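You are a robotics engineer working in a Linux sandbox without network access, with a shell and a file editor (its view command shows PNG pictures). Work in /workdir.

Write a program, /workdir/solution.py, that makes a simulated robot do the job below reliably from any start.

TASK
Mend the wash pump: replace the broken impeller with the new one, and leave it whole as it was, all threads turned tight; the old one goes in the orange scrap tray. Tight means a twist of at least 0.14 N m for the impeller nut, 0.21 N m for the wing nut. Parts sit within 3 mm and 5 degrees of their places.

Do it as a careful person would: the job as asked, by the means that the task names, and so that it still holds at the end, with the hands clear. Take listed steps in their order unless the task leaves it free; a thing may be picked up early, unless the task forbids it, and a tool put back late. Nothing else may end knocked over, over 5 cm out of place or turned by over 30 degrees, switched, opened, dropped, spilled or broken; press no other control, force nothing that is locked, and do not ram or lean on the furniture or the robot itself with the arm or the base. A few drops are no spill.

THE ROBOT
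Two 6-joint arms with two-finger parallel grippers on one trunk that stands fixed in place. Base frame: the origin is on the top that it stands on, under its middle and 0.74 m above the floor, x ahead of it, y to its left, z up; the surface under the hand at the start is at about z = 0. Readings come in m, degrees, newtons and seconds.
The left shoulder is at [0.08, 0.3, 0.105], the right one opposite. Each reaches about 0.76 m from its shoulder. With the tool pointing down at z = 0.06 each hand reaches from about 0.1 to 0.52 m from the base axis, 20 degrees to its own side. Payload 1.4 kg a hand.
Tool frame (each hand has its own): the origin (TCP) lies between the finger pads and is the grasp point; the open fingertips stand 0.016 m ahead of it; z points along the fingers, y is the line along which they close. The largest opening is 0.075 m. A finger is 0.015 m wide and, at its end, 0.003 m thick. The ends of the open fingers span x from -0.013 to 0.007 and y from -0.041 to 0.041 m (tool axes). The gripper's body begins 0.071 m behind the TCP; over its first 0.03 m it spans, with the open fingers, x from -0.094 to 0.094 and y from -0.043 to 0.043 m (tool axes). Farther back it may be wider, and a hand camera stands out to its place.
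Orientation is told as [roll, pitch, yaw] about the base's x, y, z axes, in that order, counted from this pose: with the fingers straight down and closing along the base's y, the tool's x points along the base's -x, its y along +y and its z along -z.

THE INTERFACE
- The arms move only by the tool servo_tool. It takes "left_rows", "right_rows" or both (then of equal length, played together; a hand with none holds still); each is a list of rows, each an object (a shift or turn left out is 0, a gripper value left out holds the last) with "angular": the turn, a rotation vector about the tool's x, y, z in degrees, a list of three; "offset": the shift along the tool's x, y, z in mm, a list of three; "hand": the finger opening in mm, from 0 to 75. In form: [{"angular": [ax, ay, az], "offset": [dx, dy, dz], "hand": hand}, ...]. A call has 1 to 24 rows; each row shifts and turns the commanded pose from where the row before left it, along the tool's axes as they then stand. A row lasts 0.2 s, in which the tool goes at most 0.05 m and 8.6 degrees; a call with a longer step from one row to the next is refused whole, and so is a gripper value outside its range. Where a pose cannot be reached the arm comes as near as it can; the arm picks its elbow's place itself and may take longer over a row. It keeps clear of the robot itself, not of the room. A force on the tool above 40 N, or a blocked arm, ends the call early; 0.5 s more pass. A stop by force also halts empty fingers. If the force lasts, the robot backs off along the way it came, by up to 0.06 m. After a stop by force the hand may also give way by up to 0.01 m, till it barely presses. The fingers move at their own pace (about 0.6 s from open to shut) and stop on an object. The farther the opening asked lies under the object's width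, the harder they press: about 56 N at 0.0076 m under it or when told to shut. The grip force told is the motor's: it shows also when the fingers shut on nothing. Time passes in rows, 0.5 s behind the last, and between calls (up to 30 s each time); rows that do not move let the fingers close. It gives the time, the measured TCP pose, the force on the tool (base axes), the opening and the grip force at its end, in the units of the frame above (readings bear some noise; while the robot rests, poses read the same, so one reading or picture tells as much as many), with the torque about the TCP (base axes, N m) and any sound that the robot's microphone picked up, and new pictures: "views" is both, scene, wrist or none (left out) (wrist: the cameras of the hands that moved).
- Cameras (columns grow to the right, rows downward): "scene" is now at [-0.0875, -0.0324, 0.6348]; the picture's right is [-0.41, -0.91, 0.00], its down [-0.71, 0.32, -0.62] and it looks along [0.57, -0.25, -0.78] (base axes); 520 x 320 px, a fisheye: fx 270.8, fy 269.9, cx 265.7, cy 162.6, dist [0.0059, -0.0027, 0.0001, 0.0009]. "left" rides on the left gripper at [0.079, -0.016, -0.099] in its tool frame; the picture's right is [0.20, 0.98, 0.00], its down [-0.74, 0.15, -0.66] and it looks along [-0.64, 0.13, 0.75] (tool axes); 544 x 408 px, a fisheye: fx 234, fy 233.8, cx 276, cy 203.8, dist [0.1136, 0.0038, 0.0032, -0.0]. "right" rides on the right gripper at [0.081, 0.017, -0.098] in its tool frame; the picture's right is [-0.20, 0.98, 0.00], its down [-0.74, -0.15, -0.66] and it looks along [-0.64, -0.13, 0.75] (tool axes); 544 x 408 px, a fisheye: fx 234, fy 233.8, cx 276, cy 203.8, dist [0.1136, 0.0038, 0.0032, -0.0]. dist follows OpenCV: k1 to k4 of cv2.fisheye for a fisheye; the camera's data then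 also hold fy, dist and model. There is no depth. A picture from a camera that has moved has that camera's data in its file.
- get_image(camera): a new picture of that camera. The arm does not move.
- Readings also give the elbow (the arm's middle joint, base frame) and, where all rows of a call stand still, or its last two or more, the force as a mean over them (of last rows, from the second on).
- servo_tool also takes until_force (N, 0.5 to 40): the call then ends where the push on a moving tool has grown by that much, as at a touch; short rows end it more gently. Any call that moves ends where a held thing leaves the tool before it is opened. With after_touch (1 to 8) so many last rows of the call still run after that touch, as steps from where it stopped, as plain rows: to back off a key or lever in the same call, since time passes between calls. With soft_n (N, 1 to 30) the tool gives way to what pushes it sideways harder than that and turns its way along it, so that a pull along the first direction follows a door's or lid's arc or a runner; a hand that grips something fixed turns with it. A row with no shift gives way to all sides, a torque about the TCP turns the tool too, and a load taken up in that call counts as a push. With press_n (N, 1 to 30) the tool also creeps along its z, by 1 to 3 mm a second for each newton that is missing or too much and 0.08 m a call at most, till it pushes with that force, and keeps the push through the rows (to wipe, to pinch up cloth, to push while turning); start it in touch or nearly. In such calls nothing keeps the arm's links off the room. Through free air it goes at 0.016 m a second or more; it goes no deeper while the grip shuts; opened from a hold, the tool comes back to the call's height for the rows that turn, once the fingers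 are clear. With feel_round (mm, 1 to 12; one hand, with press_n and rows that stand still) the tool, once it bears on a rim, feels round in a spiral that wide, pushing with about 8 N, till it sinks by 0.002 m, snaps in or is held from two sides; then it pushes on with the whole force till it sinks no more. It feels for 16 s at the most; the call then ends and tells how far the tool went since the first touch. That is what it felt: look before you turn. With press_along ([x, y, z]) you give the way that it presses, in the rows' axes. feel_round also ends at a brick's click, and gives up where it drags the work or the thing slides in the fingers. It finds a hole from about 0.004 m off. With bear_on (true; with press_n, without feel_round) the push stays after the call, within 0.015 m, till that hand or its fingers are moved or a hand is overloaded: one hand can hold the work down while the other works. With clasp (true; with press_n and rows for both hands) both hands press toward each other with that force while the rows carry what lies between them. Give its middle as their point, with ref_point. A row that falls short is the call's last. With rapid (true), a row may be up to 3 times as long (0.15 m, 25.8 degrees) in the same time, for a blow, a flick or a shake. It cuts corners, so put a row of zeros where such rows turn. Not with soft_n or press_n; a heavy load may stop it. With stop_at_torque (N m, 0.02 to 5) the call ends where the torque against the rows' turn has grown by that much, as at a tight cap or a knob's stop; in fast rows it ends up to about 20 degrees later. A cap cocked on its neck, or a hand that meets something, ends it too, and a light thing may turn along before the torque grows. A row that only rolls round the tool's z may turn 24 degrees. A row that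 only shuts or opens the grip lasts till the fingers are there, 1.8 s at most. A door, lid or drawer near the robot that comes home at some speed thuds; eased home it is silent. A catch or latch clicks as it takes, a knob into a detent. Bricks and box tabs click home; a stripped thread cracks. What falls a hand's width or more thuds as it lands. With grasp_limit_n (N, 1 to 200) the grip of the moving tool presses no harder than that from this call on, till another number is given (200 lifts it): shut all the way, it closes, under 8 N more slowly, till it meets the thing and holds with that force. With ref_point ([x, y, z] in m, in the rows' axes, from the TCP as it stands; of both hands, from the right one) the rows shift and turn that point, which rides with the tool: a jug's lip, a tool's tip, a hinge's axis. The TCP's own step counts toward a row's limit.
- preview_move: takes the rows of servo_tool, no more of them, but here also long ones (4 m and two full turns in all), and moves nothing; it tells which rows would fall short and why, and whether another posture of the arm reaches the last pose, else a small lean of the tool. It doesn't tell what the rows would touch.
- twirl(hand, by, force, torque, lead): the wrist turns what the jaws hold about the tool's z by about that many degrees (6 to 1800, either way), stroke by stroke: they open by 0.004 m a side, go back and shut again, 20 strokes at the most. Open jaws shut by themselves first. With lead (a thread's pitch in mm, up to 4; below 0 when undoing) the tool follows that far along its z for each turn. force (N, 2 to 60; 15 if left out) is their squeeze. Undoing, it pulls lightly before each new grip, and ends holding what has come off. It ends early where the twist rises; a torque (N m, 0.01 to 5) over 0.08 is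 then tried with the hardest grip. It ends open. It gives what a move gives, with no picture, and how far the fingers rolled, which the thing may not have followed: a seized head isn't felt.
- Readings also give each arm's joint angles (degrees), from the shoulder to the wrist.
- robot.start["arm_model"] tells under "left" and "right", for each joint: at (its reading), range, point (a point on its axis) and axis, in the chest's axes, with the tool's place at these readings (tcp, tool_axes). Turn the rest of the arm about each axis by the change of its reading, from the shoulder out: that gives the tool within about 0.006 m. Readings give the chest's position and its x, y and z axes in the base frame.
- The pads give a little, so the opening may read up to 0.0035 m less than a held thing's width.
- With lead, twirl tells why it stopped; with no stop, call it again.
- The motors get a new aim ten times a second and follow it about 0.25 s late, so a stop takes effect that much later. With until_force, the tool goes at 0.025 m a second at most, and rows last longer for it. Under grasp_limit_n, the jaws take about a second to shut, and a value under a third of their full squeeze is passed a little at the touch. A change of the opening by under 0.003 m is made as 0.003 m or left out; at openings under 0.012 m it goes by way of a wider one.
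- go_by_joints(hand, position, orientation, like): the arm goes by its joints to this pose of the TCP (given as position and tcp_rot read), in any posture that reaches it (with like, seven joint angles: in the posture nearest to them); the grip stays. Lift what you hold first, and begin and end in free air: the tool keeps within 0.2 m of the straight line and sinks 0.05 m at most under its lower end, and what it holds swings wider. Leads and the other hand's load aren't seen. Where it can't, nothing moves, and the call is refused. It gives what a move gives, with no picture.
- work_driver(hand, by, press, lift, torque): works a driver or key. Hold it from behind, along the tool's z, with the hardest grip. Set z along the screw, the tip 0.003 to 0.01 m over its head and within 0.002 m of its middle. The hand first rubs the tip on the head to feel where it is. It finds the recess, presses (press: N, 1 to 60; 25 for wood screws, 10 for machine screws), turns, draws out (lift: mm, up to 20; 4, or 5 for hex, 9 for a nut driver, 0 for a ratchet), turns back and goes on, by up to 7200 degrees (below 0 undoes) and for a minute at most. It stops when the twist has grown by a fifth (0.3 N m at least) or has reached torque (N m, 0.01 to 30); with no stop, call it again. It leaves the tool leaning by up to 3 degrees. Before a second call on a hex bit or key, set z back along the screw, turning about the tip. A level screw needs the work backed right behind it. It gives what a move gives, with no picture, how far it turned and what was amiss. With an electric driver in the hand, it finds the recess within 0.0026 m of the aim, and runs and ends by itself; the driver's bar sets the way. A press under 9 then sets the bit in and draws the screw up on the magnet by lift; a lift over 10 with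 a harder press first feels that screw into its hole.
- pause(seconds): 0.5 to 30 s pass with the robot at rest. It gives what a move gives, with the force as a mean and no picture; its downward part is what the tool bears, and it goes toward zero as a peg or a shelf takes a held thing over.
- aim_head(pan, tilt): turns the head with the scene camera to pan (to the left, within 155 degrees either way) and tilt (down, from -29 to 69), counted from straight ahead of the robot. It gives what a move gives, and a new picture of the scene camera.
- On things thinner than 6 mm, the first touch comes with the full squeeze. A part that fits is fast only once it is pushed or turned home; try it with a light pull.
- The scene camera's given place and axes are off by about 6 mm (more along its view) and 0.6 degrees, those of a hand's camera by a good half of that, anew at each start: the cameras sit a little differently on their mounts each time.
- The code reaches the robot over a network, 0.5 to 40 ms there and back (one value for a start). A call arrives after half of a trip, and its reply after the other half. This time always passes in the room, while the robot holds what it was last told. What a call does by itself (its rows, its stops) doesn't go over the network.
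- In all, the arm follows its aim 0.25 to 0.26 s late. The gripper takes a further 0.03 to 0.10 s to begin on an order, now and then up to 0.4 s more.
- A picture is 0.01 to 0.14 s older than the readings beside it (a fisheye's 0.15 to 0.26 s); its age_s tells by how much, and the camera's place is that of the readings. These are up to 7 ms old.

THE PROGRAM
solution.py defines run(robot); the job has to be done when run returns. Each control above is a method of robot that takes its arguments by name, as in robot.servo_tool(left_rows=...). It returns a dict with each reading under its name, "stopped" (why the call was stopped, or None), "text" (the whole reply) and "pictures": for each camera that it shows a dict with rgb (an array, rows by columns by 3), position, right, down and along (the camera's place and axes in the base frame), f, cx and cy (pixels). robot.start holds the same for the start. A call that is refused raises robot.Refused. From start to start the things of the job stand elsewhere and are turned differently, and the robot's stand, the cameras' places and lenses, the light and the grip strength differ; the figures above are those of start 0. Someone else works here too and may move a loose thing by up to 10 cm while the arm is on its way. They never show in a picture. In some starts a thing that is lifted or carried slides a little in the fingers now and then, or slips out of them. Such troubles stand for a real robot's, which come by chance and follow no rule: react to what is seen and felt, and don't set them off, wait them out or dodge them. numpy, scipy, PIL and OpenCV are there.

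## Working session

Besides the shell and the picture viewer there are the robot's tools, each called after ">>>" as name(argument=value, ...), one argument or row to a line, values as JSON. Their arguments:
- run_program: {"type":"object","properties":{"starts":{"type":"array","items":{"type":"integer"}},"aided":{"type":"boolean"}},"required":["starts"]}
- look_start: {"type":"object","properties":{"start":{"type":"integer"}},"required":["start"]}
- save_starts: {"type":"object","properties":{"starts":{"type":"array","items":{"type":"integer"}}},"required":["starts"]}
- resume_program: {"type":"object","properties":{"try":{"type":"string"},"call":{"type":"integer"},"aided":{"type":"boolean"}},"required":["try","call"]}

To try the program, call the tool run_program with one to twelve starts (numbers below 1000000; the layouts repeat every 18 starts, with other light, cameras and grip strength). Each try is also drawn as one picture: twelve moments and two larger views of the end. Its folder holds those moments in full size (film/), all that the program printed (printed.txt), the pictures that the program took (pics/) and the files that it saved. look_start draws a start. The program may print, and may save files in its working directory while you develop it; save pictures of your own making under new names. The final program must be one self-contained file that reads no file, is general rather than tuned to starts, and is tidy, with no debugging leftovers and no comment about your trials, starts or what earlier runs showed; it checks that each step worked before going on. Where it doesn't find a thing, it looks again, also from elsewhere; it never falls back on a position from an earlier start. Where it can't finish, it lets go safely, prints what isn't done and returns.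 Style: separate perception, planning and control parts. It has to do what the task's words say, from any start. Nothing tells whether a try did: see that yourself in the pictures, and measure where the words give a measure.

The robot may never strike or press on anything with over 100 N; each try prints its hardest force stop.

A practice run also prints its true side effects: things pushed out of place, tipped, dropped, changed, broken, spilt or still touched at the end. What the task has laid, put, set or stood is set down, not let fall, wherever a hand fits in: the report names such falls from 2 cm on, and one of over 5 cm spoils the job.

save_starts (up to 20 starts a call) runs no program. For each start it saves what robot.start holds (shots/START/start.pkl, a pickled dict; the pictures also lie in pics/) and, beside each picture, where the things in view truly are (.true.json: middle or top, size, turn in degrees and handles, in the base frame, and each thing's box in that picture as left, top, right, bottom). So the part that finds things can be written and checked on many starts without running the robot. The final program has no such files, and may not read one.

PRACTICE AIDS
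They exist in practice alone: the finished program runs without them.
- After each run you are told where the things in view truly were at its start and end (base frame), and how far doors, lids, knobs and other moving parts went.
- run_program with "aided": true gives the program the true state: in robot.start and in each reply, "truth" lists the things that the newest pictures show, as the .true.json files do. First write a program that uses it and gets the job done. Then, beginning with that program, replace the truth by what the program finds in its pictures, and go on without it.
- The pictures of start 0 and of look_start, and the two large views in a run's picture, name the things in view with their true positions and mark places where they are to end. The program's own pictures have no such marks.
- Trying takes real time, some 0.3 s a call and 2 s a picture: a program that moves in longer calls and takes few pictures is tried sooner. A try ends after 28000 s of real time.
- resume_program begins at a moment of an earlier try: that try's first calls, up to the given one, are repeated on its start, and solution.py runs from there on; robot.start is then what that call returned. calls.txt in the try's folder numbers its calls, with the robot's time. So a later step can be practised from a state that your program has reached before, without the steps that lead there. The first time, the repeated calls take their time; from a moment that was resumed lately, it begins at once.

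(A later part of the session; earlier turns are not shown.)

```bash
cd /workdir; ls; ls src dev runs | head -100; cat mk.sh; wc -l src/*
```

```text
__pycache__
dev
kin.py
mk.sh
montage.py
pics
runs
shots
solution.py
src
start0
v
dev:
cal.py
cal2.py
calrep.py
collect.py
crops.py
exp_limit.py
exp_ramp.py
fake.py
fakeall.sh
fits_011_start0.pkl
fits_011_start1.pkl
fits_011_start5.pkl
fits_011_start6.pkl
innov.py
layouts.pkl
old
sag.py
seen.pkl
spy.py
tc.sh
test_find.py
tools.py
tr.sh

runs:
002_start0
003_start0
003_start1
003_start5
004_start1
005_start1
006_start1
007_start0
007_start1
007_start5
008_start5
009_start5
010_start1
010_start12
010_start14
010_start15
010_start3
010_start6
011_start0
011_start1
011_start5
011_start6
012_start18
012_start19
012_start23
012_start24
012_start30
012_start33
013_start18
013_start19
013_start23
014_start20
014_start21
014_start22
014_start25
014_start31
014_start32
014_start34
014_start36
015_start32
016_start32

src:
a_geometry.py
b_shapes.py
c_parts.py
d_vision.py
e_belief.py
f_world.py
g_planning.py
h_hand.py
i_lookout.py
j_nuts.py
k_mechanic.py
l_job.py
#!/bin/bash
# dev build: sources + given dev files
cd /workdir; cat src/*.py "$@" > solution.py; python3 -m py_compile solution.py && wc -l solution.py
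  122 src/a_geometry.py
  137 src/b_shapes.py
  139 src/c_parts.py
  194 src/d_vision.py
  230 src/e_belief.py
  231 src/f_world.py
  210 src/g_planning.py
  214 src/h_hand.py
  116 src/i_lookout.py
  157 src/j_nuts.py
  225 src/k_mechanic.py
  104 src/l_job.py
 2079 total
```

```bash
cd /workdir; cat src/a_geometry.py src/b_shapes.py src/c_parts.py
```

```text
from dataclasses import dataclass
from functools import cached_property, lru_cache, partial
from itertools import islice

import cv2
import numpy as np
from scipy.spatial import ConvexHull
from scipy.spatial.transform import Rotation

# ======================================================================================
# Geometry. Lengths are mm, angles degrees, poses 4 x 4 matrices.
# ======================================================================================

UP = np.array([0.0, 0.0, 1.0])
TOOL_DOWN = np.diag([-1.0, 1.0, -1.0])


def turn(vector):
    return cv2.Rodrigues(np.radians(np.asarray(vector, float)))[0]


def turn_vector(matrix):
    return Rotation.from_matrix(matrix).as_rotvec(degrees=True)


def squared(matrix):
    """The rotation nearest to a matrix of rounded axes."""
    left, _, right = np.linalg.svd(matrix)
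    return left @ right


def pose(position=(0, 0, 0), axes=np.eye(3)):
    result = np.eye(4)
    result[:3, :3], result[:3, 3] = axes, position
    return result


def upright(x, y, z, yaw=0.0):
    return pose((x, y, z), turn((0, 0, yaw)))


def inverse(T):
    return pose(-T[:3, :3].T @ T[:3, 3], T[:3, :3].T)


def carry(T, points):
    return np.asarray(points, float) @ T[:3, :3].T + T[:3, 3]


def nudge(step):
    """The pose that shifts by step[:3] and turns by step[3:]."""
    return pose(step[:3], turn(step[3:6]))


def step_of(T):
    return np.r_[T[:3, 3], turn_vector(T[:3, :3])]


def shifted(T, shift):
    return pose(shift) @ T


def raised(T, height):
    return shifted(T, height * UP)


def turned(T, vector, about):
    """T turned by a rotation vector about a point, both in the outer frame."""
    axes = turn(vector)
    return pose(about - axes @ about, axes) @ T


def between(A, B, share):
    """The pose so far along the straight way from A to B."""
    swing = turn_vector(A[:3, :3].T @ B[:3, :3])
    return pose(A[:3, 3] + share * (B[:3, 3] - A[:3, 3]), A[:3, :3] @ turn(share * swing))


def gap(A, B):
    """The distance and the angle between two poses."""
    step = step_of(inverse(A) @ B)
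    return np.linalg.norm(step[:3]), np.linalg.norm(step[3:])


def adjoint(T):
    """Maps a small step in the inner frame of T to the same step in its outer frame."""
    result = np.zeros((6, 6))
    result[:3, :3] = result[3:, 3:] = T[:3, :3]
    result[:3, 3:] = np.radians(np.cross(T[:3, 3], T[:3, :3].T).T)
    return result


def spread(sigmas, frame=np.eye(4)):
    """The covariance, in the outer frame, of independent errors in the axes of `frame`."""
    scaled = adjoint(frame) * np.asarray(sigmas, float)
    return scaled @ scaled.T


def heading(vector):
    return np.degrees(np.arctan2(vector[1], vector[0]))


def direction(angle):
    return np.array([np.cos(np.radians(angle)), np.sin(np.radians(angle)), 0.0])


def yaw_of(T):
    return heading(T[:3, 0])


def tilt_of(T):
    return np.degrees(np.arccos(np.clip(T[2, 2], -1, 1)))


def wrap(angle, period=360.0):
    return (angle + period / 2) % period - period / 2


def flat_distance(a, b):
    return np.hypot(a[0] - b[0], a[1] - b[1])


# ======================================================================================
# Perception: shapes. A shape has edges to be looked for and solids that hide edges.
# ======================================================================================

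class Tube:
    """A round solid along the z of `frame`, with or without a bore."""

    def __init__(self, frame, radius, low, high, bore=0.0):
        self.frame, self.radius, self.low, self.high, self.bore = frame, radius, low, high, bore

    def moved(self, T):
        return Tube(T @ self.frame, self.radius, self.low, self.high, self.bore)

    def hides(self, points, eye):
        back = inverse(self.frame)
        start = carry(back, points)
        ray = carry(back, eye) - start
        length = np.linalg.norm(ray, axis=1)
        ray /= length[:, None]
        rise = np.where(np.abs(ray[:, 2]) < 1e-9, 1e-9, ray[:, 2])
        ends = (self.low - start[:, 2]) / rise, (self.high - start[:, 2]) / rise
        near, far = np.maximum(np.minimum(*ends), 0), np.minimum(np.maximum(*ends), length)
        a = (ray[:, :2] ** 2).sum(1) + 1e-12
        b = (start[:, :2] * ray[:, :2]).sum(1)
        c = (start[:, :2] ** 2).sum(1)

        def inside(radius):
            root = np.sqrt(np.maximum(b * b - a * (c - radius ** 2), 0))
            return np.maximum(np.minimum((root - b) / a, far) - np.maximum((-root - b) / a, near), 0)

        return inside(self.radius - 0.15) - (inside(self.bore + 0.15) if self.bore else 0) > 0.3

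    def distance(self, points):
        local = carry(inverse(self.frame), points)
        radial = np.hypot(local[:, 0], local[:, 1])
        out = np.maximum(radial - self.radius, self.bore - radial if self.bore else -np.inf)
        over = np.maximum(local[:, 2] - self.high, self.low - local[:, 2])
        return np.hypot(np.maximum(out, 0), np.maximum(over, 0)) + np.minimum(np.maximum(out, over), 0)


class Block:
    """A convex solid, given by its faces as rows of outward normal and offset."""

    def __init__(self, faces):
        self.faces = faces

    @classmethod
    def around(cls, corners, margin=0.0):
        return cls(np.unique(ConvexHull(corners).equations.round(6), axis=0) - [0, 0, 0, margin])

    def moved(self, T):
        return Block(self.faces @ inverse(T))

    def hides(self, points, eye):
        start = points @ self.faces[:, :3].T + self.faces[:, 3] + 0.15
        rate = (eye - points) @ self.faces[:, :3].T
        rate = np.where(np.abs(rate) < 1e-9, 1e-9, rate)
        cross = -start / rate
        near = np.where(rate < 0, cross, 0).max(1)
        far = np.where(rate > 0, cross, 1).min(1)
        return (far - near) * np.linalg.norm(eye - points, axis=1) > 0.3

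    def distance(self, points):
        return (points @ self.faces[:, :3].T + self.faces[:, 3]).max(1)


def box_corners(xs, ys, zs):
    return np.array([(x, y, z) for x in xs for y in ys for z in zs], float)


class Shape:
    """Each edge point is a row: place, tangent, sign and bulge.

    The sign is +1 where the edge's left side (a ring's inside) is the brighter, 0 where either may be.
    An edge with a bulge is a flank of a round bar of that radius, so it shifts with the point of view.
    """

    def __init__(self):
        self.edges, self.solids = np.zeros((0, 8)), []

    def curve(self, points, tangents, sign=0, bulge=0.0):
        rows = np.c_[points, np.broadcast_to(tangents, points.shape), np.full(len(points), sign)]
        for side in ((-1, 1) if bulge else (0,)):
            self.edges = np.vstack([self.edges, np.c_[rows, np.full(len(points), side * bulge)]])
        return self

    def ring(self, radius, z, count, sign=0, bulge=0.0, frame=np.eye(4)):
        angles = np.linspace(0, 2 * np.pi, count, endpoint=False)
        cos, sin, flat = np.cos(angles), np.sin(angles), np.zeros(count)
        points = carry(frame, np.c_[radius * cos, radius * sin, flat + z])
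        return self.curve(points, np.c_[-sin, cos, flat] @ frame[:3, :3].T, sign, bulge)

    def line(self, a, b, count, sign=0, bulge=0.0):
        a, b = np.asarray(a, float), np.asarray(b, float)
        points = a + (b - a) * ((np.arange(count) + 0.5) / count)[:, None]
        return self.curve(points, (b - a) / np.linalg.norm(b - a), sign, bulge)

    def outline(self, corners, count, sign=0):
        for a, b in zip(corners, np.roll(corners, -1, axis=0)):
            self.line(a, b, count, sign)
        return self

    def tube(self, radius, low, high, count=0, bore=0.0, frame=np.eye(4)):
        """A round solid; with a count, its two flanks are edges too."""
        self.solids.append(Tube(frame, radius, low, high, bore))
        return self.line(*carry(frame, [low * UP, high * UP]), count, bulge=radius) if count else self

    def block(self, corners, margin=0.0):
        self.solids.append(Block.around(corners, margin))
        return self

    def add(self, other, T=np.eye(4), edges=True):
        self.solids += [solid.moved(T) for solid in other.solids]
        if edges:
            rows = np.c_[carry(T, other.edges[:, :3]), other.edges[:, 3:6] @ T[:3, :3].T, other.edges[:, 6:]]
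            self.edges = np.vstack([self.edges, rows])
        return self

    def edges_from(self, eye):
        points, tangents, bulge = self.edges[:, :3], self.edges[:, 3:6], self.edges[:, 7:]
        aside = np.cross(tangents, eye - points)
        distance = np.linalg.norm(aside, axis=1, keepdims=True) + 1e-9
        aside /= distance
        facing = np.minimum(np.abs(bulge) / distance, 1)
        flanks = np.abs(bulge) * facing * np.cross(aside, tangents) + bulge * np.sqrt(1 - facing ** 2) * aside
        return np.c_[points + flanks, self.edges[:, 3:7]]

    def hides(self, points, eye):
        hidden = np.zeros(len(points), bool)
        for solid in self.solids:
            hidden |= solid.hides(points, eye)
        return hidden

    def distance(self, points):
        return np.min([solid.distance(points) for solid in self.solids] + [np.full(len(points), 1e3)], axis=0)


# ======================================================================================
# Perception: the parts, each in a frame under the middle of its foot
# ======================================================================================

BOARD = 8.0           # the parts board's top, above the robot's base
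BOARD_WARMTH = 0.08   # log(red / blue) of its green
TRAY_FLOOR = 4.0      # above the tray's foot
PLATE = 66.0          # this and the heights below are above the motor's foot
IMPELLER_SEAT = 70.0
CAP_SEAT = 83.0
SHAFT_TOP = 94.0
WING_SEAT = 102.0
STUD_TOP = 113.0
THREAD = 6.0          # a nut leaves its thread this far above its seat; the pitch is 1 mm
WING_LAG = 18.0       # fingers on a wing nut's hub bear on its wings when turned this far from them
STUDS = [60.0 * direction(angle) for angle in (0, 125, -125)]


def motor_shape():
    shape = Shape().ring(72, 64.8, 90).ring(72, 59.6, 60).tube(71.6, 59.9, 64.5).ring(40.55, 69.3, 48, bulge=1.4)
    shape.block(box_corners((-60, 60), (-60, 60), (0, 3))).block(box_corners((-40, 40), (-55, 55), (0, 55)))
    for stud in map(pose, STUDS):
        shape.tube(2.64, 68, 101, 8, frame=stud).tube(3.1, 102, 108, 2, frame=stud)
        shape.tube(2.1, 108.5, STUD_TOP, 2, frame=stud).ring(1.95, 113.4, 8, frame=stud)
    return shape.tube(3.1, PLATE, SHAFT_TOP)


def housing_shape():
    shape = Shape().ring(47.08, 36.3, 72).tube(47, 0, 36, 5)
    shape.ring(18.76, 60, 48, -1).ring(22.55, 60.25, 40).tube(22.2, 36, 55, 3, bore=18.8).tube(22, 55, 60, bore=18.8)
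    spout = pose((0, 0, 18.4), turn((0, -90, 0)))
    shape.tube(13, 47, 74, 8, frame=spout).tube(13.5, 74, 81.4, frame=spout).ring(12.45, 81.7, 20, frame=spout)
    for stud in map(pose, STUDS):
        shape.tube(8.65, 0, 36, 5, frame=stud).ring(8.6, 36.3, 16, 1, frame=stud)
    return shape


def guide_ring_shape():
    shape = Shape().ring(38.07, 21.4, 72).tube(37.8, 0, 21.2, 3, bore=13.6)
    return shape.ring(17.47, 34.25, 40).tube(17.3, 21.2, 34, 2, bore=13.6).ring(13.34, 34, 32, -1)


def impeller_shape():
    shape = Shape().ring(25.5, 1.4, 60, bulge=1.8).tube(26.5, 0, 2.9)
    return shape.ring(8.06, 13, 24, 1).tube(7.9, 0, 12.8).ring(4.1, 12.9, 20, -1)


def cap_shape():
    shape = Shape().ring(11, -0.2, 30).ring(11.06, 13.6, 36).ring(9.85, 15.3, 30)
    return shape.tube(11.05, 0.6, 13.4, 5).tube(9.3, 0, 15)


def wing_nut_shape():
    wing = Shape().outline(np.array([(11, -1.8, 20.3), (16.1, -1.8, 19.15), (16.1, 1.8, 19.15), (11, 1.8, 20.3)]), 3)
    for y in (-1.8, 1.8):
        wing.line((6.9, y, 13.2), (11, y, 20.3), 4).line((12.8, y, 6.8), (16.1, y, 19.15), 3)
    wing.block([(x, y, z) for x, z in ((6, 4), (6, 10.5), (11.3, 19.7), (15.6, 18.7), (11.8, 5)) for y in (-1.7, 1.7)])
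    hub = Shape().ring(7.45, 13.2, 20).ring(3.1, 12.6, 10, -1).ring(7.55, 0.4, 20).tube(7.3, 0.3, 12.7)
    return hub.add(wing).add(wing, upright(0, 0, 0, 180))


def tray_shape():
    shape = Shape().block(box_corners((-53, 53), (-53, 53), (0, TRAY_FLOOR - 0.5)))
    wall = Shape().line((55, -44, 21), (55, 44, 21), 16).line((54.4, -44, 1), (54.4, 44, 1), 16)
    wall.line((52.3, -44, 21), (52.3, 44, 21), 6).block(box_corners((52.5, 54.2), (-52, 52), (1.5, 20.5)))
    for yaw in (0, 90, 180, 270):
        shape.add(wall, upright(0, 0, 0, yaw))
    return shape


@dataclass(frozen=True, eq=False)
class Kind:
    """What a part looks like and how it is held."""

    name: str
    shape: Shape
    radius: float            # of the room it needs on the board
    height: float
    period: float            # the turn after which it looks the same; 0 if it is round
    face: tuple              # radius and height of a ring on its top, where its colour is judged
    warmth: tuple            # the range of log(red / blue) there
    tips: float = 0.0        # how far above its foot the fingertips hold it
    width: float = 0.0       # the opening that is read when it is held
    gape: float = 0.0        # the opening with which the fingers come
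    entry: float = 0.0       # how far above its seat it begins to be guided
    tight: float = 0.0       # the torque from which it is tight; 0 if it has no thread


MOTOR = Kind('motor', motor_shape(), 86, STUD_TOP, 360, (52, PLATE), (-0.6, 0.8))
TRAY = Kind('scrap tray', tray_shape(), 78, 22, 90, (42, TRAY_FLOOR), (0.42, 9))
HOUSING = Kind('housing', housing_shape(), 82, 60, 360, (35, 36), (-0.5, 0.7), 40, 43.9, 70, STUD_TOP - PLATE)
GUIDE_RING = Kind('guide ring', guide_ring_shape(), 38, 34, 0, (28, 22), (-9, -0.05), 25.5, 33.5, 58, 16)
OLD_IMPELLER = Kind('old impeller', impeller_shape(), 27, 13, 0, (19, 4), (0.4, 9), 0.6, 52.9, 70, 24)
NEW_IMPELLER = Kind('new impeller', impeller_shape(), 27, 13, 0, (19, 4), (-0.4, 0.55), 0.6, 52.9, 70, 24)
CAP = Kind('impeller nut', cap_shape(), 11, 15, 0, (6, 15), (0.2, 9), 3, 21, 44, 11, 0.14)
WING_NUT = Kind('wing nut', wing_nut_shape(), 16, 20, 180, (5.5, 13), (-0.7, 0.9), 3.5, 13.4, 42, 11, 0.21)


def finger_edges(opening, eye):
    """The edges of the two fingers that a hand camera at `eye` sees against the background."""
    shape = Shape()
    for side in (-1, 1):
        def at(z, width, x=None):
            return (5.39 + 0.0071 * (16 - z) if x is None else x), side * (opening / 2 + width), z

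        if side * eye[1] > 0:
            outer = at(14, 3.02), at(-12.95, 7.32), at(-50, 22.03)
        else:
            outer = at(14, 2.69), at(-12.18, 7.62), at(-44, 21.21)
        shape.line(*outer[:2], 10).line(*outer[1:], 16).line(at(16, 0.8, 4.47), at(16, 1.2, 4.47), 2)
        if side * eye[1] < opening / 2 - 3:
            shape.line(at(4, 0.92, -20.5), at(-31, 0.92, -40.8), 20)
        elif side * eye[1] > opening / 2 + 3:
            shape.line(at(9, 0.92), at(-35, 0.92), 20)
    return shape


def gripper_pieces(opening, camera_side):
    """The corners of convex pieces that together hold the gripper, in the tool's frame."""
    knuckle = [(6, 0, -12), (6, 7.6, -12), (-31, 0, -12), (-31, 7.6, -12)]
    tip = [(x, width, 16) for x in (5.5, -13) for width in (0, 3)]
    root = [(7, 0, -66), (7, 25, -66), (7, 24, -50), (-75, 0, -60), (-75, 24, -60)]
    fingers = [np.array([(x, side * (opening / 2 + width), z) for x, width, z in knuckle + end], float)
               for side in (-1, 1) for end in (tip, root)]
    body = box_corners((-94, 8), (-52, 52), (-58, -150))
    rail = box_corners((-70, 8), (-68 * camera_side, 86 * camera_side), (-75, -150))
    camera = box_corners((8, 98), (-8 * camera_side, 48 * camera_side), (-82, -135))
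    return fingers + [body, rail, camera]


@lru_cache(maxsize=None)
def gripper_screen(opening):
    """What the gripper hides from its own camera."""
    shape = Shape()
    for piece in gripper_pieces(opening, 1)[:5]:
        shape.block(piece, 2.0)
    return shape
```

```bash
cd /workdir; cat src/d_vision.py src/e_belief.py
```

```text
# ======================================================================================
# Perception: pictures, and fitting shapes to them
# ======================================================================================

def camera_pose(picture):
    axes = squared(np.array([picture[key] for key in ('right', 'down', 'along')], float).T)
    return pose(np.array(picture['position']) * 1000, axes)


class View:
    """A fisheye picture, the frame of its camera, and the solids of the robot that stand before it."""

    def __init__(self, picture, camera, screen):
        self.camera, self.screen = camera, screen
        self.focal = np.array([picture['f'], picture.get('fy', picture['f'])])
        self.centre = np.array([picture['cx'], picture['cy']])
        self.warp = np.r_[np.array(picture.get('dist', np.zeros(4)))[::-1], 1.0]
        self.rgb = np.asarray(picture['rgb'])[..., :3]
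        self.smooth = cv2.GaussianBlur(self.rgb.astype(np.float32), (0, 0), 0.7)
        self.size = np.array(self.rgb.shape[1::-1])

    def project(self, points):
        """Pixels of points in the camera's frame."""
        radial = np.hypot(points[..., 0], points[..., 1]) + 1e-12
        angle = np.arctan2(radial, points[..., 2])
        scale = angle * np.polyval(self.warp, angle ** 2) / radial
        return points[..., :2] * scale[..., None] * self.focal + self.centre

    def shows(self, points, screen, margin=5):
        """Which points in the camera's frame are in the picture and not behind the screen."""
        pixels = self.project(points)
        inside = ((pixels > margin) & (pixels < self.size - 1 - margin)).all(-1)
        inside &= np.linalg.norm(pixels - self.centre, axis=-1) < 0.515 * self.size[0]
        inside[inside] = ~screen.hides(points[inside], np.zeros(3))
        return inside

    def colours(self, pixels):
        pixels = np.asarray(pixels, np.float32)
        grid = pixels.reshape(len(pixels), -1, 2)
        values = cv2.remap(self.smooth, grid[..., 0], grid[..., 1], cv2.INTER_LINEAR,
                           borderMode=cv2.BORDER_REPLICATE)
        return values.reshape(pixels.shape[:-1] + (3,))

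    @cached_property
    def cast(self):
        """How much warmer than it is the green board looks."""
        red, green, blue = np.log(self.smooth[::3, ::3] + 4).transpose(2, 0, 1)
        excess = red - blue - BOARD_WARMTH
        board = (green - (red + blue) / 2 > 0.17) & (np.abs(excess) < 0.4)
        return np.median(excess[board]) if board.mean() > 0.02 else 0.0

    def tints(self, points):
        """How warm and how green the picture is at points in the camera's frame."""
        red, green, blue = np.log(self.colours(self.project(points)) + 4).T
        red, blue = red - self.cast / 2, blue + self.cast / 2
        return red - blue, green - np.maximum(red, blue)

    @cached_property
    def strength(self):
        """For each of eight normal directions, a map of how clear an edge is near each pixel."""
        level = cv2.GaussianBlur(self.smooth.mean(2), (0, 0), 2)[..., None] + 30
        across = cv2.Sobel(self.smooth, cv2.CV_32F, 1, 0, scale=0.125) / level
        down = cv2.Sobel(self.smooth, cv2.CV_32F, 0, 1, scale=0.125) / level
        xx, xy, yy = (np.einsum('ijk,ijk->ij', a, b) for a, b in ((across, across), (across, down), (down, down)))
        total = xx + yy + 1e-9
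        maps = []
        for angle in np.arange(8) * np.pi / 8:
            cos, sin = float(np.cos(angle)), float(np.sin(angle))
            share = (xx * cos * cos + 2 * xy * cos * sin + yy * sin * sin) / total
            clear = cv2.GaussianBlur(share * share * share * total / (total + 0.06 ** 2), (0, 0), 1.2)
            maps.append(np.pad(clear, Fitter.WIDEST))
        return np.array(maps)


@dataclass
class Fit:
    """A shape's pose in the camera's frame, with the share of its visible edges that were found."""

    T: np.ndarray
    support: float
    count: int
    information: np.ndarray


class Fitter:
    """Lays a shape's edges on a picture's. Poses are in the camera's frame."""

    NOISE = 0.6
    FAINTEST = 0.03
    WIDEST = 90

    def __init__(self, view, shape, screen, guess, covariance):
        self.view, self.shape, self.screen = view, shape, screen
        self.guess, self.covariance, self.prior = guess, covariance, np.linalg.inv(covariance)

    def visible(self, T):
        eye = inverse(T)[:3, 3]
        edges = self.shape.edges_from(eye)
        edges = edges[self.view.shows(carry(T, edges[:, :3]), self.screen)]
        return edges[~self.shape.hides(edges[:, :3], eye)]

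    def lay(self, edges, T):
        """The edges' pixels and normals."""
        pixels = self.view.project(carry(T, edges[:, :3]))
        along = self.view.project(carry(T, edges[:, :3] + 0.2 * edges[:, 3:6])) - pixels
        along /= np.linalg.norm(along, axis=1)[:, None] + 1e-12
        return pixels, np.c_[along[:, 1], -along[:, 0]]

    def cells(self, edges, T):
        """Where the edges lie in the view's maps of strength."""
        pixels, normals = self.lay(edges, T)
        columns, rows = np.round(pixels).astype(int).T + self.WIDEST
        return np.round(np.arctan2(normals[:, 1], normals[:, 0]) * 8 / np.pi).astype(int) % 8, rows, columns

    def rates(self, edges, T):
        """How each edge's pixel moves with each of the six parts of a step."""
        pixels = self.view.project(carry(T, edges[:, :3]))
        moved = np.array([carry(T @ nudge(step), edges[:, :3]) for step in 0.01 * np.eye(6)])
        return (self.view.project(moved) - pixels).transpose(1, 2, 0) / 0.01

    def search(self, pixels, normals, signs, reach):
        """How far along each normal the clearest edge lies, and how clear it is."""
        steps = np.arange(-reach - 1.5, reach + 1.51, 0.5)
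        along = normals[:, ::-1] * [-1, 1]
        line = pixels[:, None] + steps[None, :, None] * normals[:, None]
        profile = sum(self.view.colours(line + side * along[:, None]) for side in (-1.2, 0, 1.2)) / 3
        slope = profile[:, 4:] - profile[:, :-4]
        slope = slope / (2 * profile.mean((1, 2))[:, None, None] + 60)
        size = np.linalg.norm(slope, axis=2)
        size = np.where(slope.sum(2) * signs[:, None] < 0, 0, size)
        steps = steps[3:-3]
        before, here, after = size[:, :-2], size[:, 1:-1], size[:, 2:]
        peaks = np.where((here >= before) & (here >= after), here, 0)
        best = np.argmax(np.sqrt(peaks) * np.exp(-0.5 * (steps / reach) ** 2), axis=1)
        a, b, c, peak = (values[np.arange(len(pixels)), best] for values in (before, here, after, peaks))
        offset = steps[best] + 0.25 * np.clip((a - c) / (a - 2 * b + c - 1e-9), -1, 1)
        return offset, np.where(peak > self.FAINTEST, peak / (peak + 0.04), 0)

    def refine(self, T, reaches=(3, 2, 1.5, 1.5)):
        support, edges, information = 0.0, [], np.zeros((6, 6))
        for number, reach in enumerate(reaches):
            if number % 2 == 0:
                edges = self.visible(T)
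            if len(edges) < 8:
                return Fit(T, 0.0, 0, information)
            pixels, normals = self.lay(edges, T)
            offset, clear = self.search(pixels, normals, edges[:, 6], reach)
            slope = np.einsum('nij,ni->nj', self.rates(edges, T), normals)
            astray = step_of(inverse(self.guess) @ T)
            step = np.zeros(6)
            for width in (reach, reach / 2, reach / 3.5, reach / 3.5):
                weight = clear / (1 + ((offset - slope @ step) / width) ** 2) ** 2 / self.NOISE ** 2
                information = slope.T @ (slope * weight[:, None])
                step = np.linalg.solve(information + self.prior, slope.T @ (weight * offset) - self.prior @ astray)
            T = T @ nudge(step)
            support = np.mean(np.minimum(clear / 0.7, 1) * np.exp(-0.5 * ((offset - slope @ step) / 0.6) ** 2))
        return Fit(T, support, len(edges), information)

    def starts(self, number):
        """Scores and poses that put the shape where the picture has edges like its own."""
        edges = self.visible(self.guess)
        if len(edges) < 8:
            return []
        mean_rate = self.rates(edges, self.guess).mean(0)
        wander = mean_rate @ self.covariance @ mean_rate.T + np.eye(2)
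        reach = np.minimum(3 * np.sqrt(np.diag(wander)) + 2, self.WIDEST).astype(int)
        score = np.zeros(2 * reach[::-1] + 1, np.float32)
        for index, v, u in zip(*self.cells(edges, self.guess)):
            score += self.view.strength[index, v - reach[1]:v + reach[1] + 1, u - reach[0]:u + reach[0] + 1]
        rows, columns = np.nonzero(score >= cv2.dilate(score, np.ones((5, 5))))
        gain = self.covariance @ mean_rate.T @ np.linalg.inv(wander)
        return [(score[rows[i], columns[i]] / (len(edges) + 10), self.guess @ nudge(gain @ ([columns[i], rows[i]] - reach)))
                for i in np.argsort(-score[rows, columns])[:number]]

    def turn_scores(self, T, period):
        """How well the edges meet the picture's as the shape turns about its axis in steps of five degrees."""
        scores = []
        for yaw in np.arange(0, period, 5):
            candidate = T @ upright(0, 0, 0, yaw)
            edges = self.visible(candidate)
            scores.append(self.view.strength[self.cells(edges, candidate)].sum() / (len(edges) + 10))
        return np.array(scores)

    def merit(self, fit):
        astray = step_of(inverse(self.guess) @ fit.T)
        return fit.support - 0.004 * astray @ self.prior @ astray

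    def best(self, number=3):
        fits = [self.refine(T, (5, 4, 3, 2, 1.5, 1.5)) for _, T in self.starts(number)]
        fit, wander = max([self.refine(self.guess)] + fits, key=self.merit), np.sqrt(self.covariance[5, 5])
        turns = wander * np.array([-1.8, -0.9, 0.9, 1.8]) if wander > 1.5 else []
        return max([fit] + [self.refine(fit.T @ upright(0, 0, 0, yaw)) for yaw in turns], key=self.merit)


# ======================================================================================
# Perception: one Kalman filter over the arms' errors and the places of all things
# ======================================================================================

class Belief:
    """The joint covariance of the small errors of all frames."""

    SHAPE_NOISE = spread((0.15, 0.15, 0.15, 0.08, 0.08, 0.12))

    def __init__(self):
        self.covariance = np.zeros((0, 0))
        self.members = []

    def enrol(self, member, size):
        start = len(self.covariance)
        self.covariance = np.pad(self.covariance, (0, size))
        self.members.append(member)
        return slice(start, start + size)

    def remap(self, slot, matrix):
        """The errors in the slot become the matrix times what they were."""
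        self.covariance[slot, :] = matrix @ self.covariance[slot, :]
        self.covariance[:, slot] = self.covariance[:, slot] @ matrix.T

    def loosen(self, slot, covariance):
        self.covariance[slot, slot] += covariance

    def relation(self, frame, observer):
        """A frame's pose in the observer's frame, and how that changes with the errors."""
        T, rates = frame.locate()
        origin, origin_rates = observer.locate()
        return inverse(origin) @ T, adjoint(inverse(T)) @ (rates - origin_rates)

    def expect(self, frame, observer):
        T, rates = self.relation(frame, observer)
        return T, rates @ self.covariance @ rates.T + self.SHAPE_NOISE

    def absorb(self, frame, observer, fit):
        """Takes in a fit that was made with `expect` as its prior."""
        T, rates = self.relation(frame, observer)
        link = self.covariance @ rates.T
        prior = rates @ link + self.SHAPE_NOISE
        gain = link @ np.linalg.inv(prior)
        target = fit.T
        change = np.zeros(len(link))
        for _ in range(2):
            step = gain @ (step_of(inverse(T) @ target) + rates @ change) - change
            change += step
            for member in self.members:
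                member.correct(step[member.slot])
            T = self.relation(frame, observer)[0]
        shrink = np.linalg.solve(np.eye(6) + fit.information @ prior, fit.information)
        self.covariance -= link @ shrink @ link.T
        self.covariance = (self.covariance + self.covariance.T) / 2


class Frame:
    """A pose within a parent frame, or within the base frame if there is no parent."""

    def __init__(self, belief, parent=None, T=np.eye(4), sigmas=np.zeros(6)):
        self.belief, self.slot = belief, belief.enrol(self, 6)
        self.put(parent, T, sigmas)

    def put(self, parent, T, sigmas):
        self.parent, self.T = parent, T
        self.belief.remap(self.slot, np.zeros((6, 6)))
        self.loosen(sigmas)

    def loosen(self, sigmas):
        self.belief.loosen(self.slot, spread(sigmas))

    def displace(self, step):
        """The frame moves by a known step in its own axes."""
        self.T = self.T @ step
        self.belief.remap(self.slot, adjoint(inverse(step)))

    def hand_over(self, parent, sigmas):
        """From now on the frame rides with another parent; it stays where it is."""
        T, rates = self.belief.relation(self, parent or Origin(self.belief))
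        change = np.eye(rates.shape[1])
        change[self.slot] = rates
        self.belief.covariance = change @ self.belief.covariance @ change.T
        self.parent, self.T = parent, T
        self.loosen(sigmas)

    def correct(self, step):
        self.T = self.T @ nudge(step)

    def locate(self):
        origin, rates = (self.parent or Origin(self.belief)).locate()
        T = origin @ self.T
        rates[:, self.slot] += adjoint(T)
        return T, rates

    @property
    def place(self):
        return self.parent.place @ self.T if self.parent else self.T

    @property
    def position(self):
        return self.place[:3, 3]


class Origin:
    def __init__(self, belief):
        self.size = len(belief.covariance)

    def locate(self):
        return np.eye(4), np.zeros((6, self.size))


class Chain:
    """An arm's kinematics, from the model that the robot gives."""

    def __init__(self, model, chest):
        self.joints = [i for i, axis in enumerate(model['axis']) if np.linalg.norm(axis) > 0.5]
        self.rest, self.limits, axes, points = (
            np.array(model[key], float)[self.joints] for key in ('at', 'range', 'axis', 'point'))
        self.axes = axes / np.linalg.norm(axes, axis=1)[:, None] @ chest[:3, :3].T
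        self.points = carry(chest, points * 1000)
        self.tool = chest @ pose(np.array(model['tcp']) * 1000, squared(np.array(model['tool_axes']).T))

    def forward(self, angles):
        """The tool's pose, and its step in the base frame for one degree of each joint."""
        axes, origin, rates = np.eye(3), np.zeros(3), np.empty((6, 6))
        for number, (axis, point, angle) in enumerate(zip(self.axes, self.points, angles - self.rest)):
            rates[:3, number], rates[3:, number] = origin + axes @ point, axes @ axis
            axes = axes @ turn(axis * angle)
            origin = rates[:3, number] - axes @ point
        rates[:3] = np.radians(np.cross(rates[:3].T, rates[3:].T).T)
        return pose(origin, axes) @ self.tool, rates

    def bearing(self, point):
        return heading(point - self.points[0])

    def seed(self, T):
        """Joint angles that face the pose, with the elbow up."""
        wrist = carry(T @ inverse(self.tool), self.points[-1])
        bearing = self.bearing(wrist) - self.bearing(self.points[-1])
        roll = wrap(heading((T @ inverse(self.tool))[:3, 0]) - bearing)
        return self.rest + np.array([bearing * self.axes[0, 2], 0, 0, 0, 0, roll * self.axes[-1, 2]])

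    def solve(self, T, angles=None):
        angles = self.seed(T) if angles is None else np.array(angles)
        for _ in range(25):
            now, rates = self.forward(angles)
            miss = step_of(inverse(now) @ T)
            if np.abs(miss).max() < 0.005:
                return angles
            step = np.linalg.solve(adjoint(inverse(now)) @ rates + 1e-7 * np.eye(6), miss)
            angles = angles + step * min(1, 25 / np.abs(step).max())
        return None

    def slacks(self, angles):
        """How far each joint is from its nearest limit."""
        if angles is None:
            return np.full(6, -90.0)
        return np.minimum(angles - self.limits[:, 0], self.limits[:, 1] - angles)


class ToolFrame:
    """Where the tool truly is: the arm's base is off its place, and each joint off its reading, with some play."""

    STAND = np.array([3.5, 3.5, 4.5, 0.6, 0.6, 0.1])
    OFFSET = np.array([0.7, 0.8, 0.8, 3.2, 2.5, 2.5])
    PLAY = np.array([0.05, 0.05, 0.06, 0.10, 0.10, 0.10])
    PLAY_SPAN = 12.0
    OVERTRAVEL = 2.0      # from the end of a joint's range to its hard stop

    def __init__(self, belief, chain, camera_side):
        self.belief, self.chain, self.camera_side, self.slot = belief, chain, camera_side, belief.enrol(self, 18)
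        self.play = slice(self.slot.stop - 6, self.slot.stop)
        self.stand, self.errors, self.angles = np.eye(4), np.zeros(12), chain.rest
        at_rest = adjoint(pose(chain.tool[:3, 3]))
        link = np.diag(np.r_[self.STAND, self.OFFSET, self.PLAY])
        link[:3, 6:12] = -np.linalg.solve(at_rest, chain.forward(chain.rest)[1])[:3] * self.OFFSET
        link[:6] = np.hstack([at_rest @ link[:6, :6], link[:6, 6:]])
        belief.loosen(self.slot, link @ link.T)

    @property
    def bias(self):
        return self.errors[:6] + self.errors[6:]

    def read(self, T):
        """Takes the tool's pose as read; the play fades as the joints move."""
        angles = self.chain.solve(T, self.angles)
        if angles is None or self.chain.slacks(angles).min() < -3:
            angles = self.chain.solve(T)
        moved = np.abs(angles - self.angles)
        kept = np.exp(-np.hypot(moved, 0.3 * moved.max()) / self.PLAY_SPAN)
        self.belief.remap(self.play, np.diag(kept))
        self.belief.loosen(self.play, np.diag(self.PLAY ** 2 * (1 - kept ** 2)))
        self.errors[6:] *= kept
        self.angles = angles

    def strain(self):
        """A force on the tool has come or gone, and the arm bends by more than it reads."""
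        self.belief.loosen(self.play, np.diag((4 * self.PLAY) ** 2))

    def correct(self, step):
        self.stand = self.stand @ nudge(step[:6])
        self.errors += step[6:]

    def locate(self):
        T, joint_rates = self.chain.forward(self.angles + self.bias)
        rates = np.zeros((6, len(self.belief.covariance)))
        rates[:, self.slot] = adjoint(self.stand) @ np.hstack([np.eye(6), joint_rates, joint_rates])
        return self.stand @ T, rates

    def place_at(self, angles):
        """Where the tool truly is at some joint readings."""
        return self.stand @ self.chain.forward(angles + self.bias)[0]

    @property
    def place(self):
        return self.place_at(self.angles)

    def angles_for(self, T, near=None):
        """The joint readings at which the tool is truly at T, or None."""
        angles = self.chain.solve(inverse(self.stand) @ T, None if near is None else near + self.bias)
        return None if angles is None else angles - self.bias

    def slacks(self, T):
        """With the tool at T, how far each joint is from the end of its range as read, or from its hard stop."""
        angles = self.angles_for(T)
        if angles is None:
            return self.chain.slacks(None)
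        return np.minimum(self.chain.slacks(angles), self.chain.slacks(self.chain.solve(T, angles)) + self.OVERTRAVEL)
```

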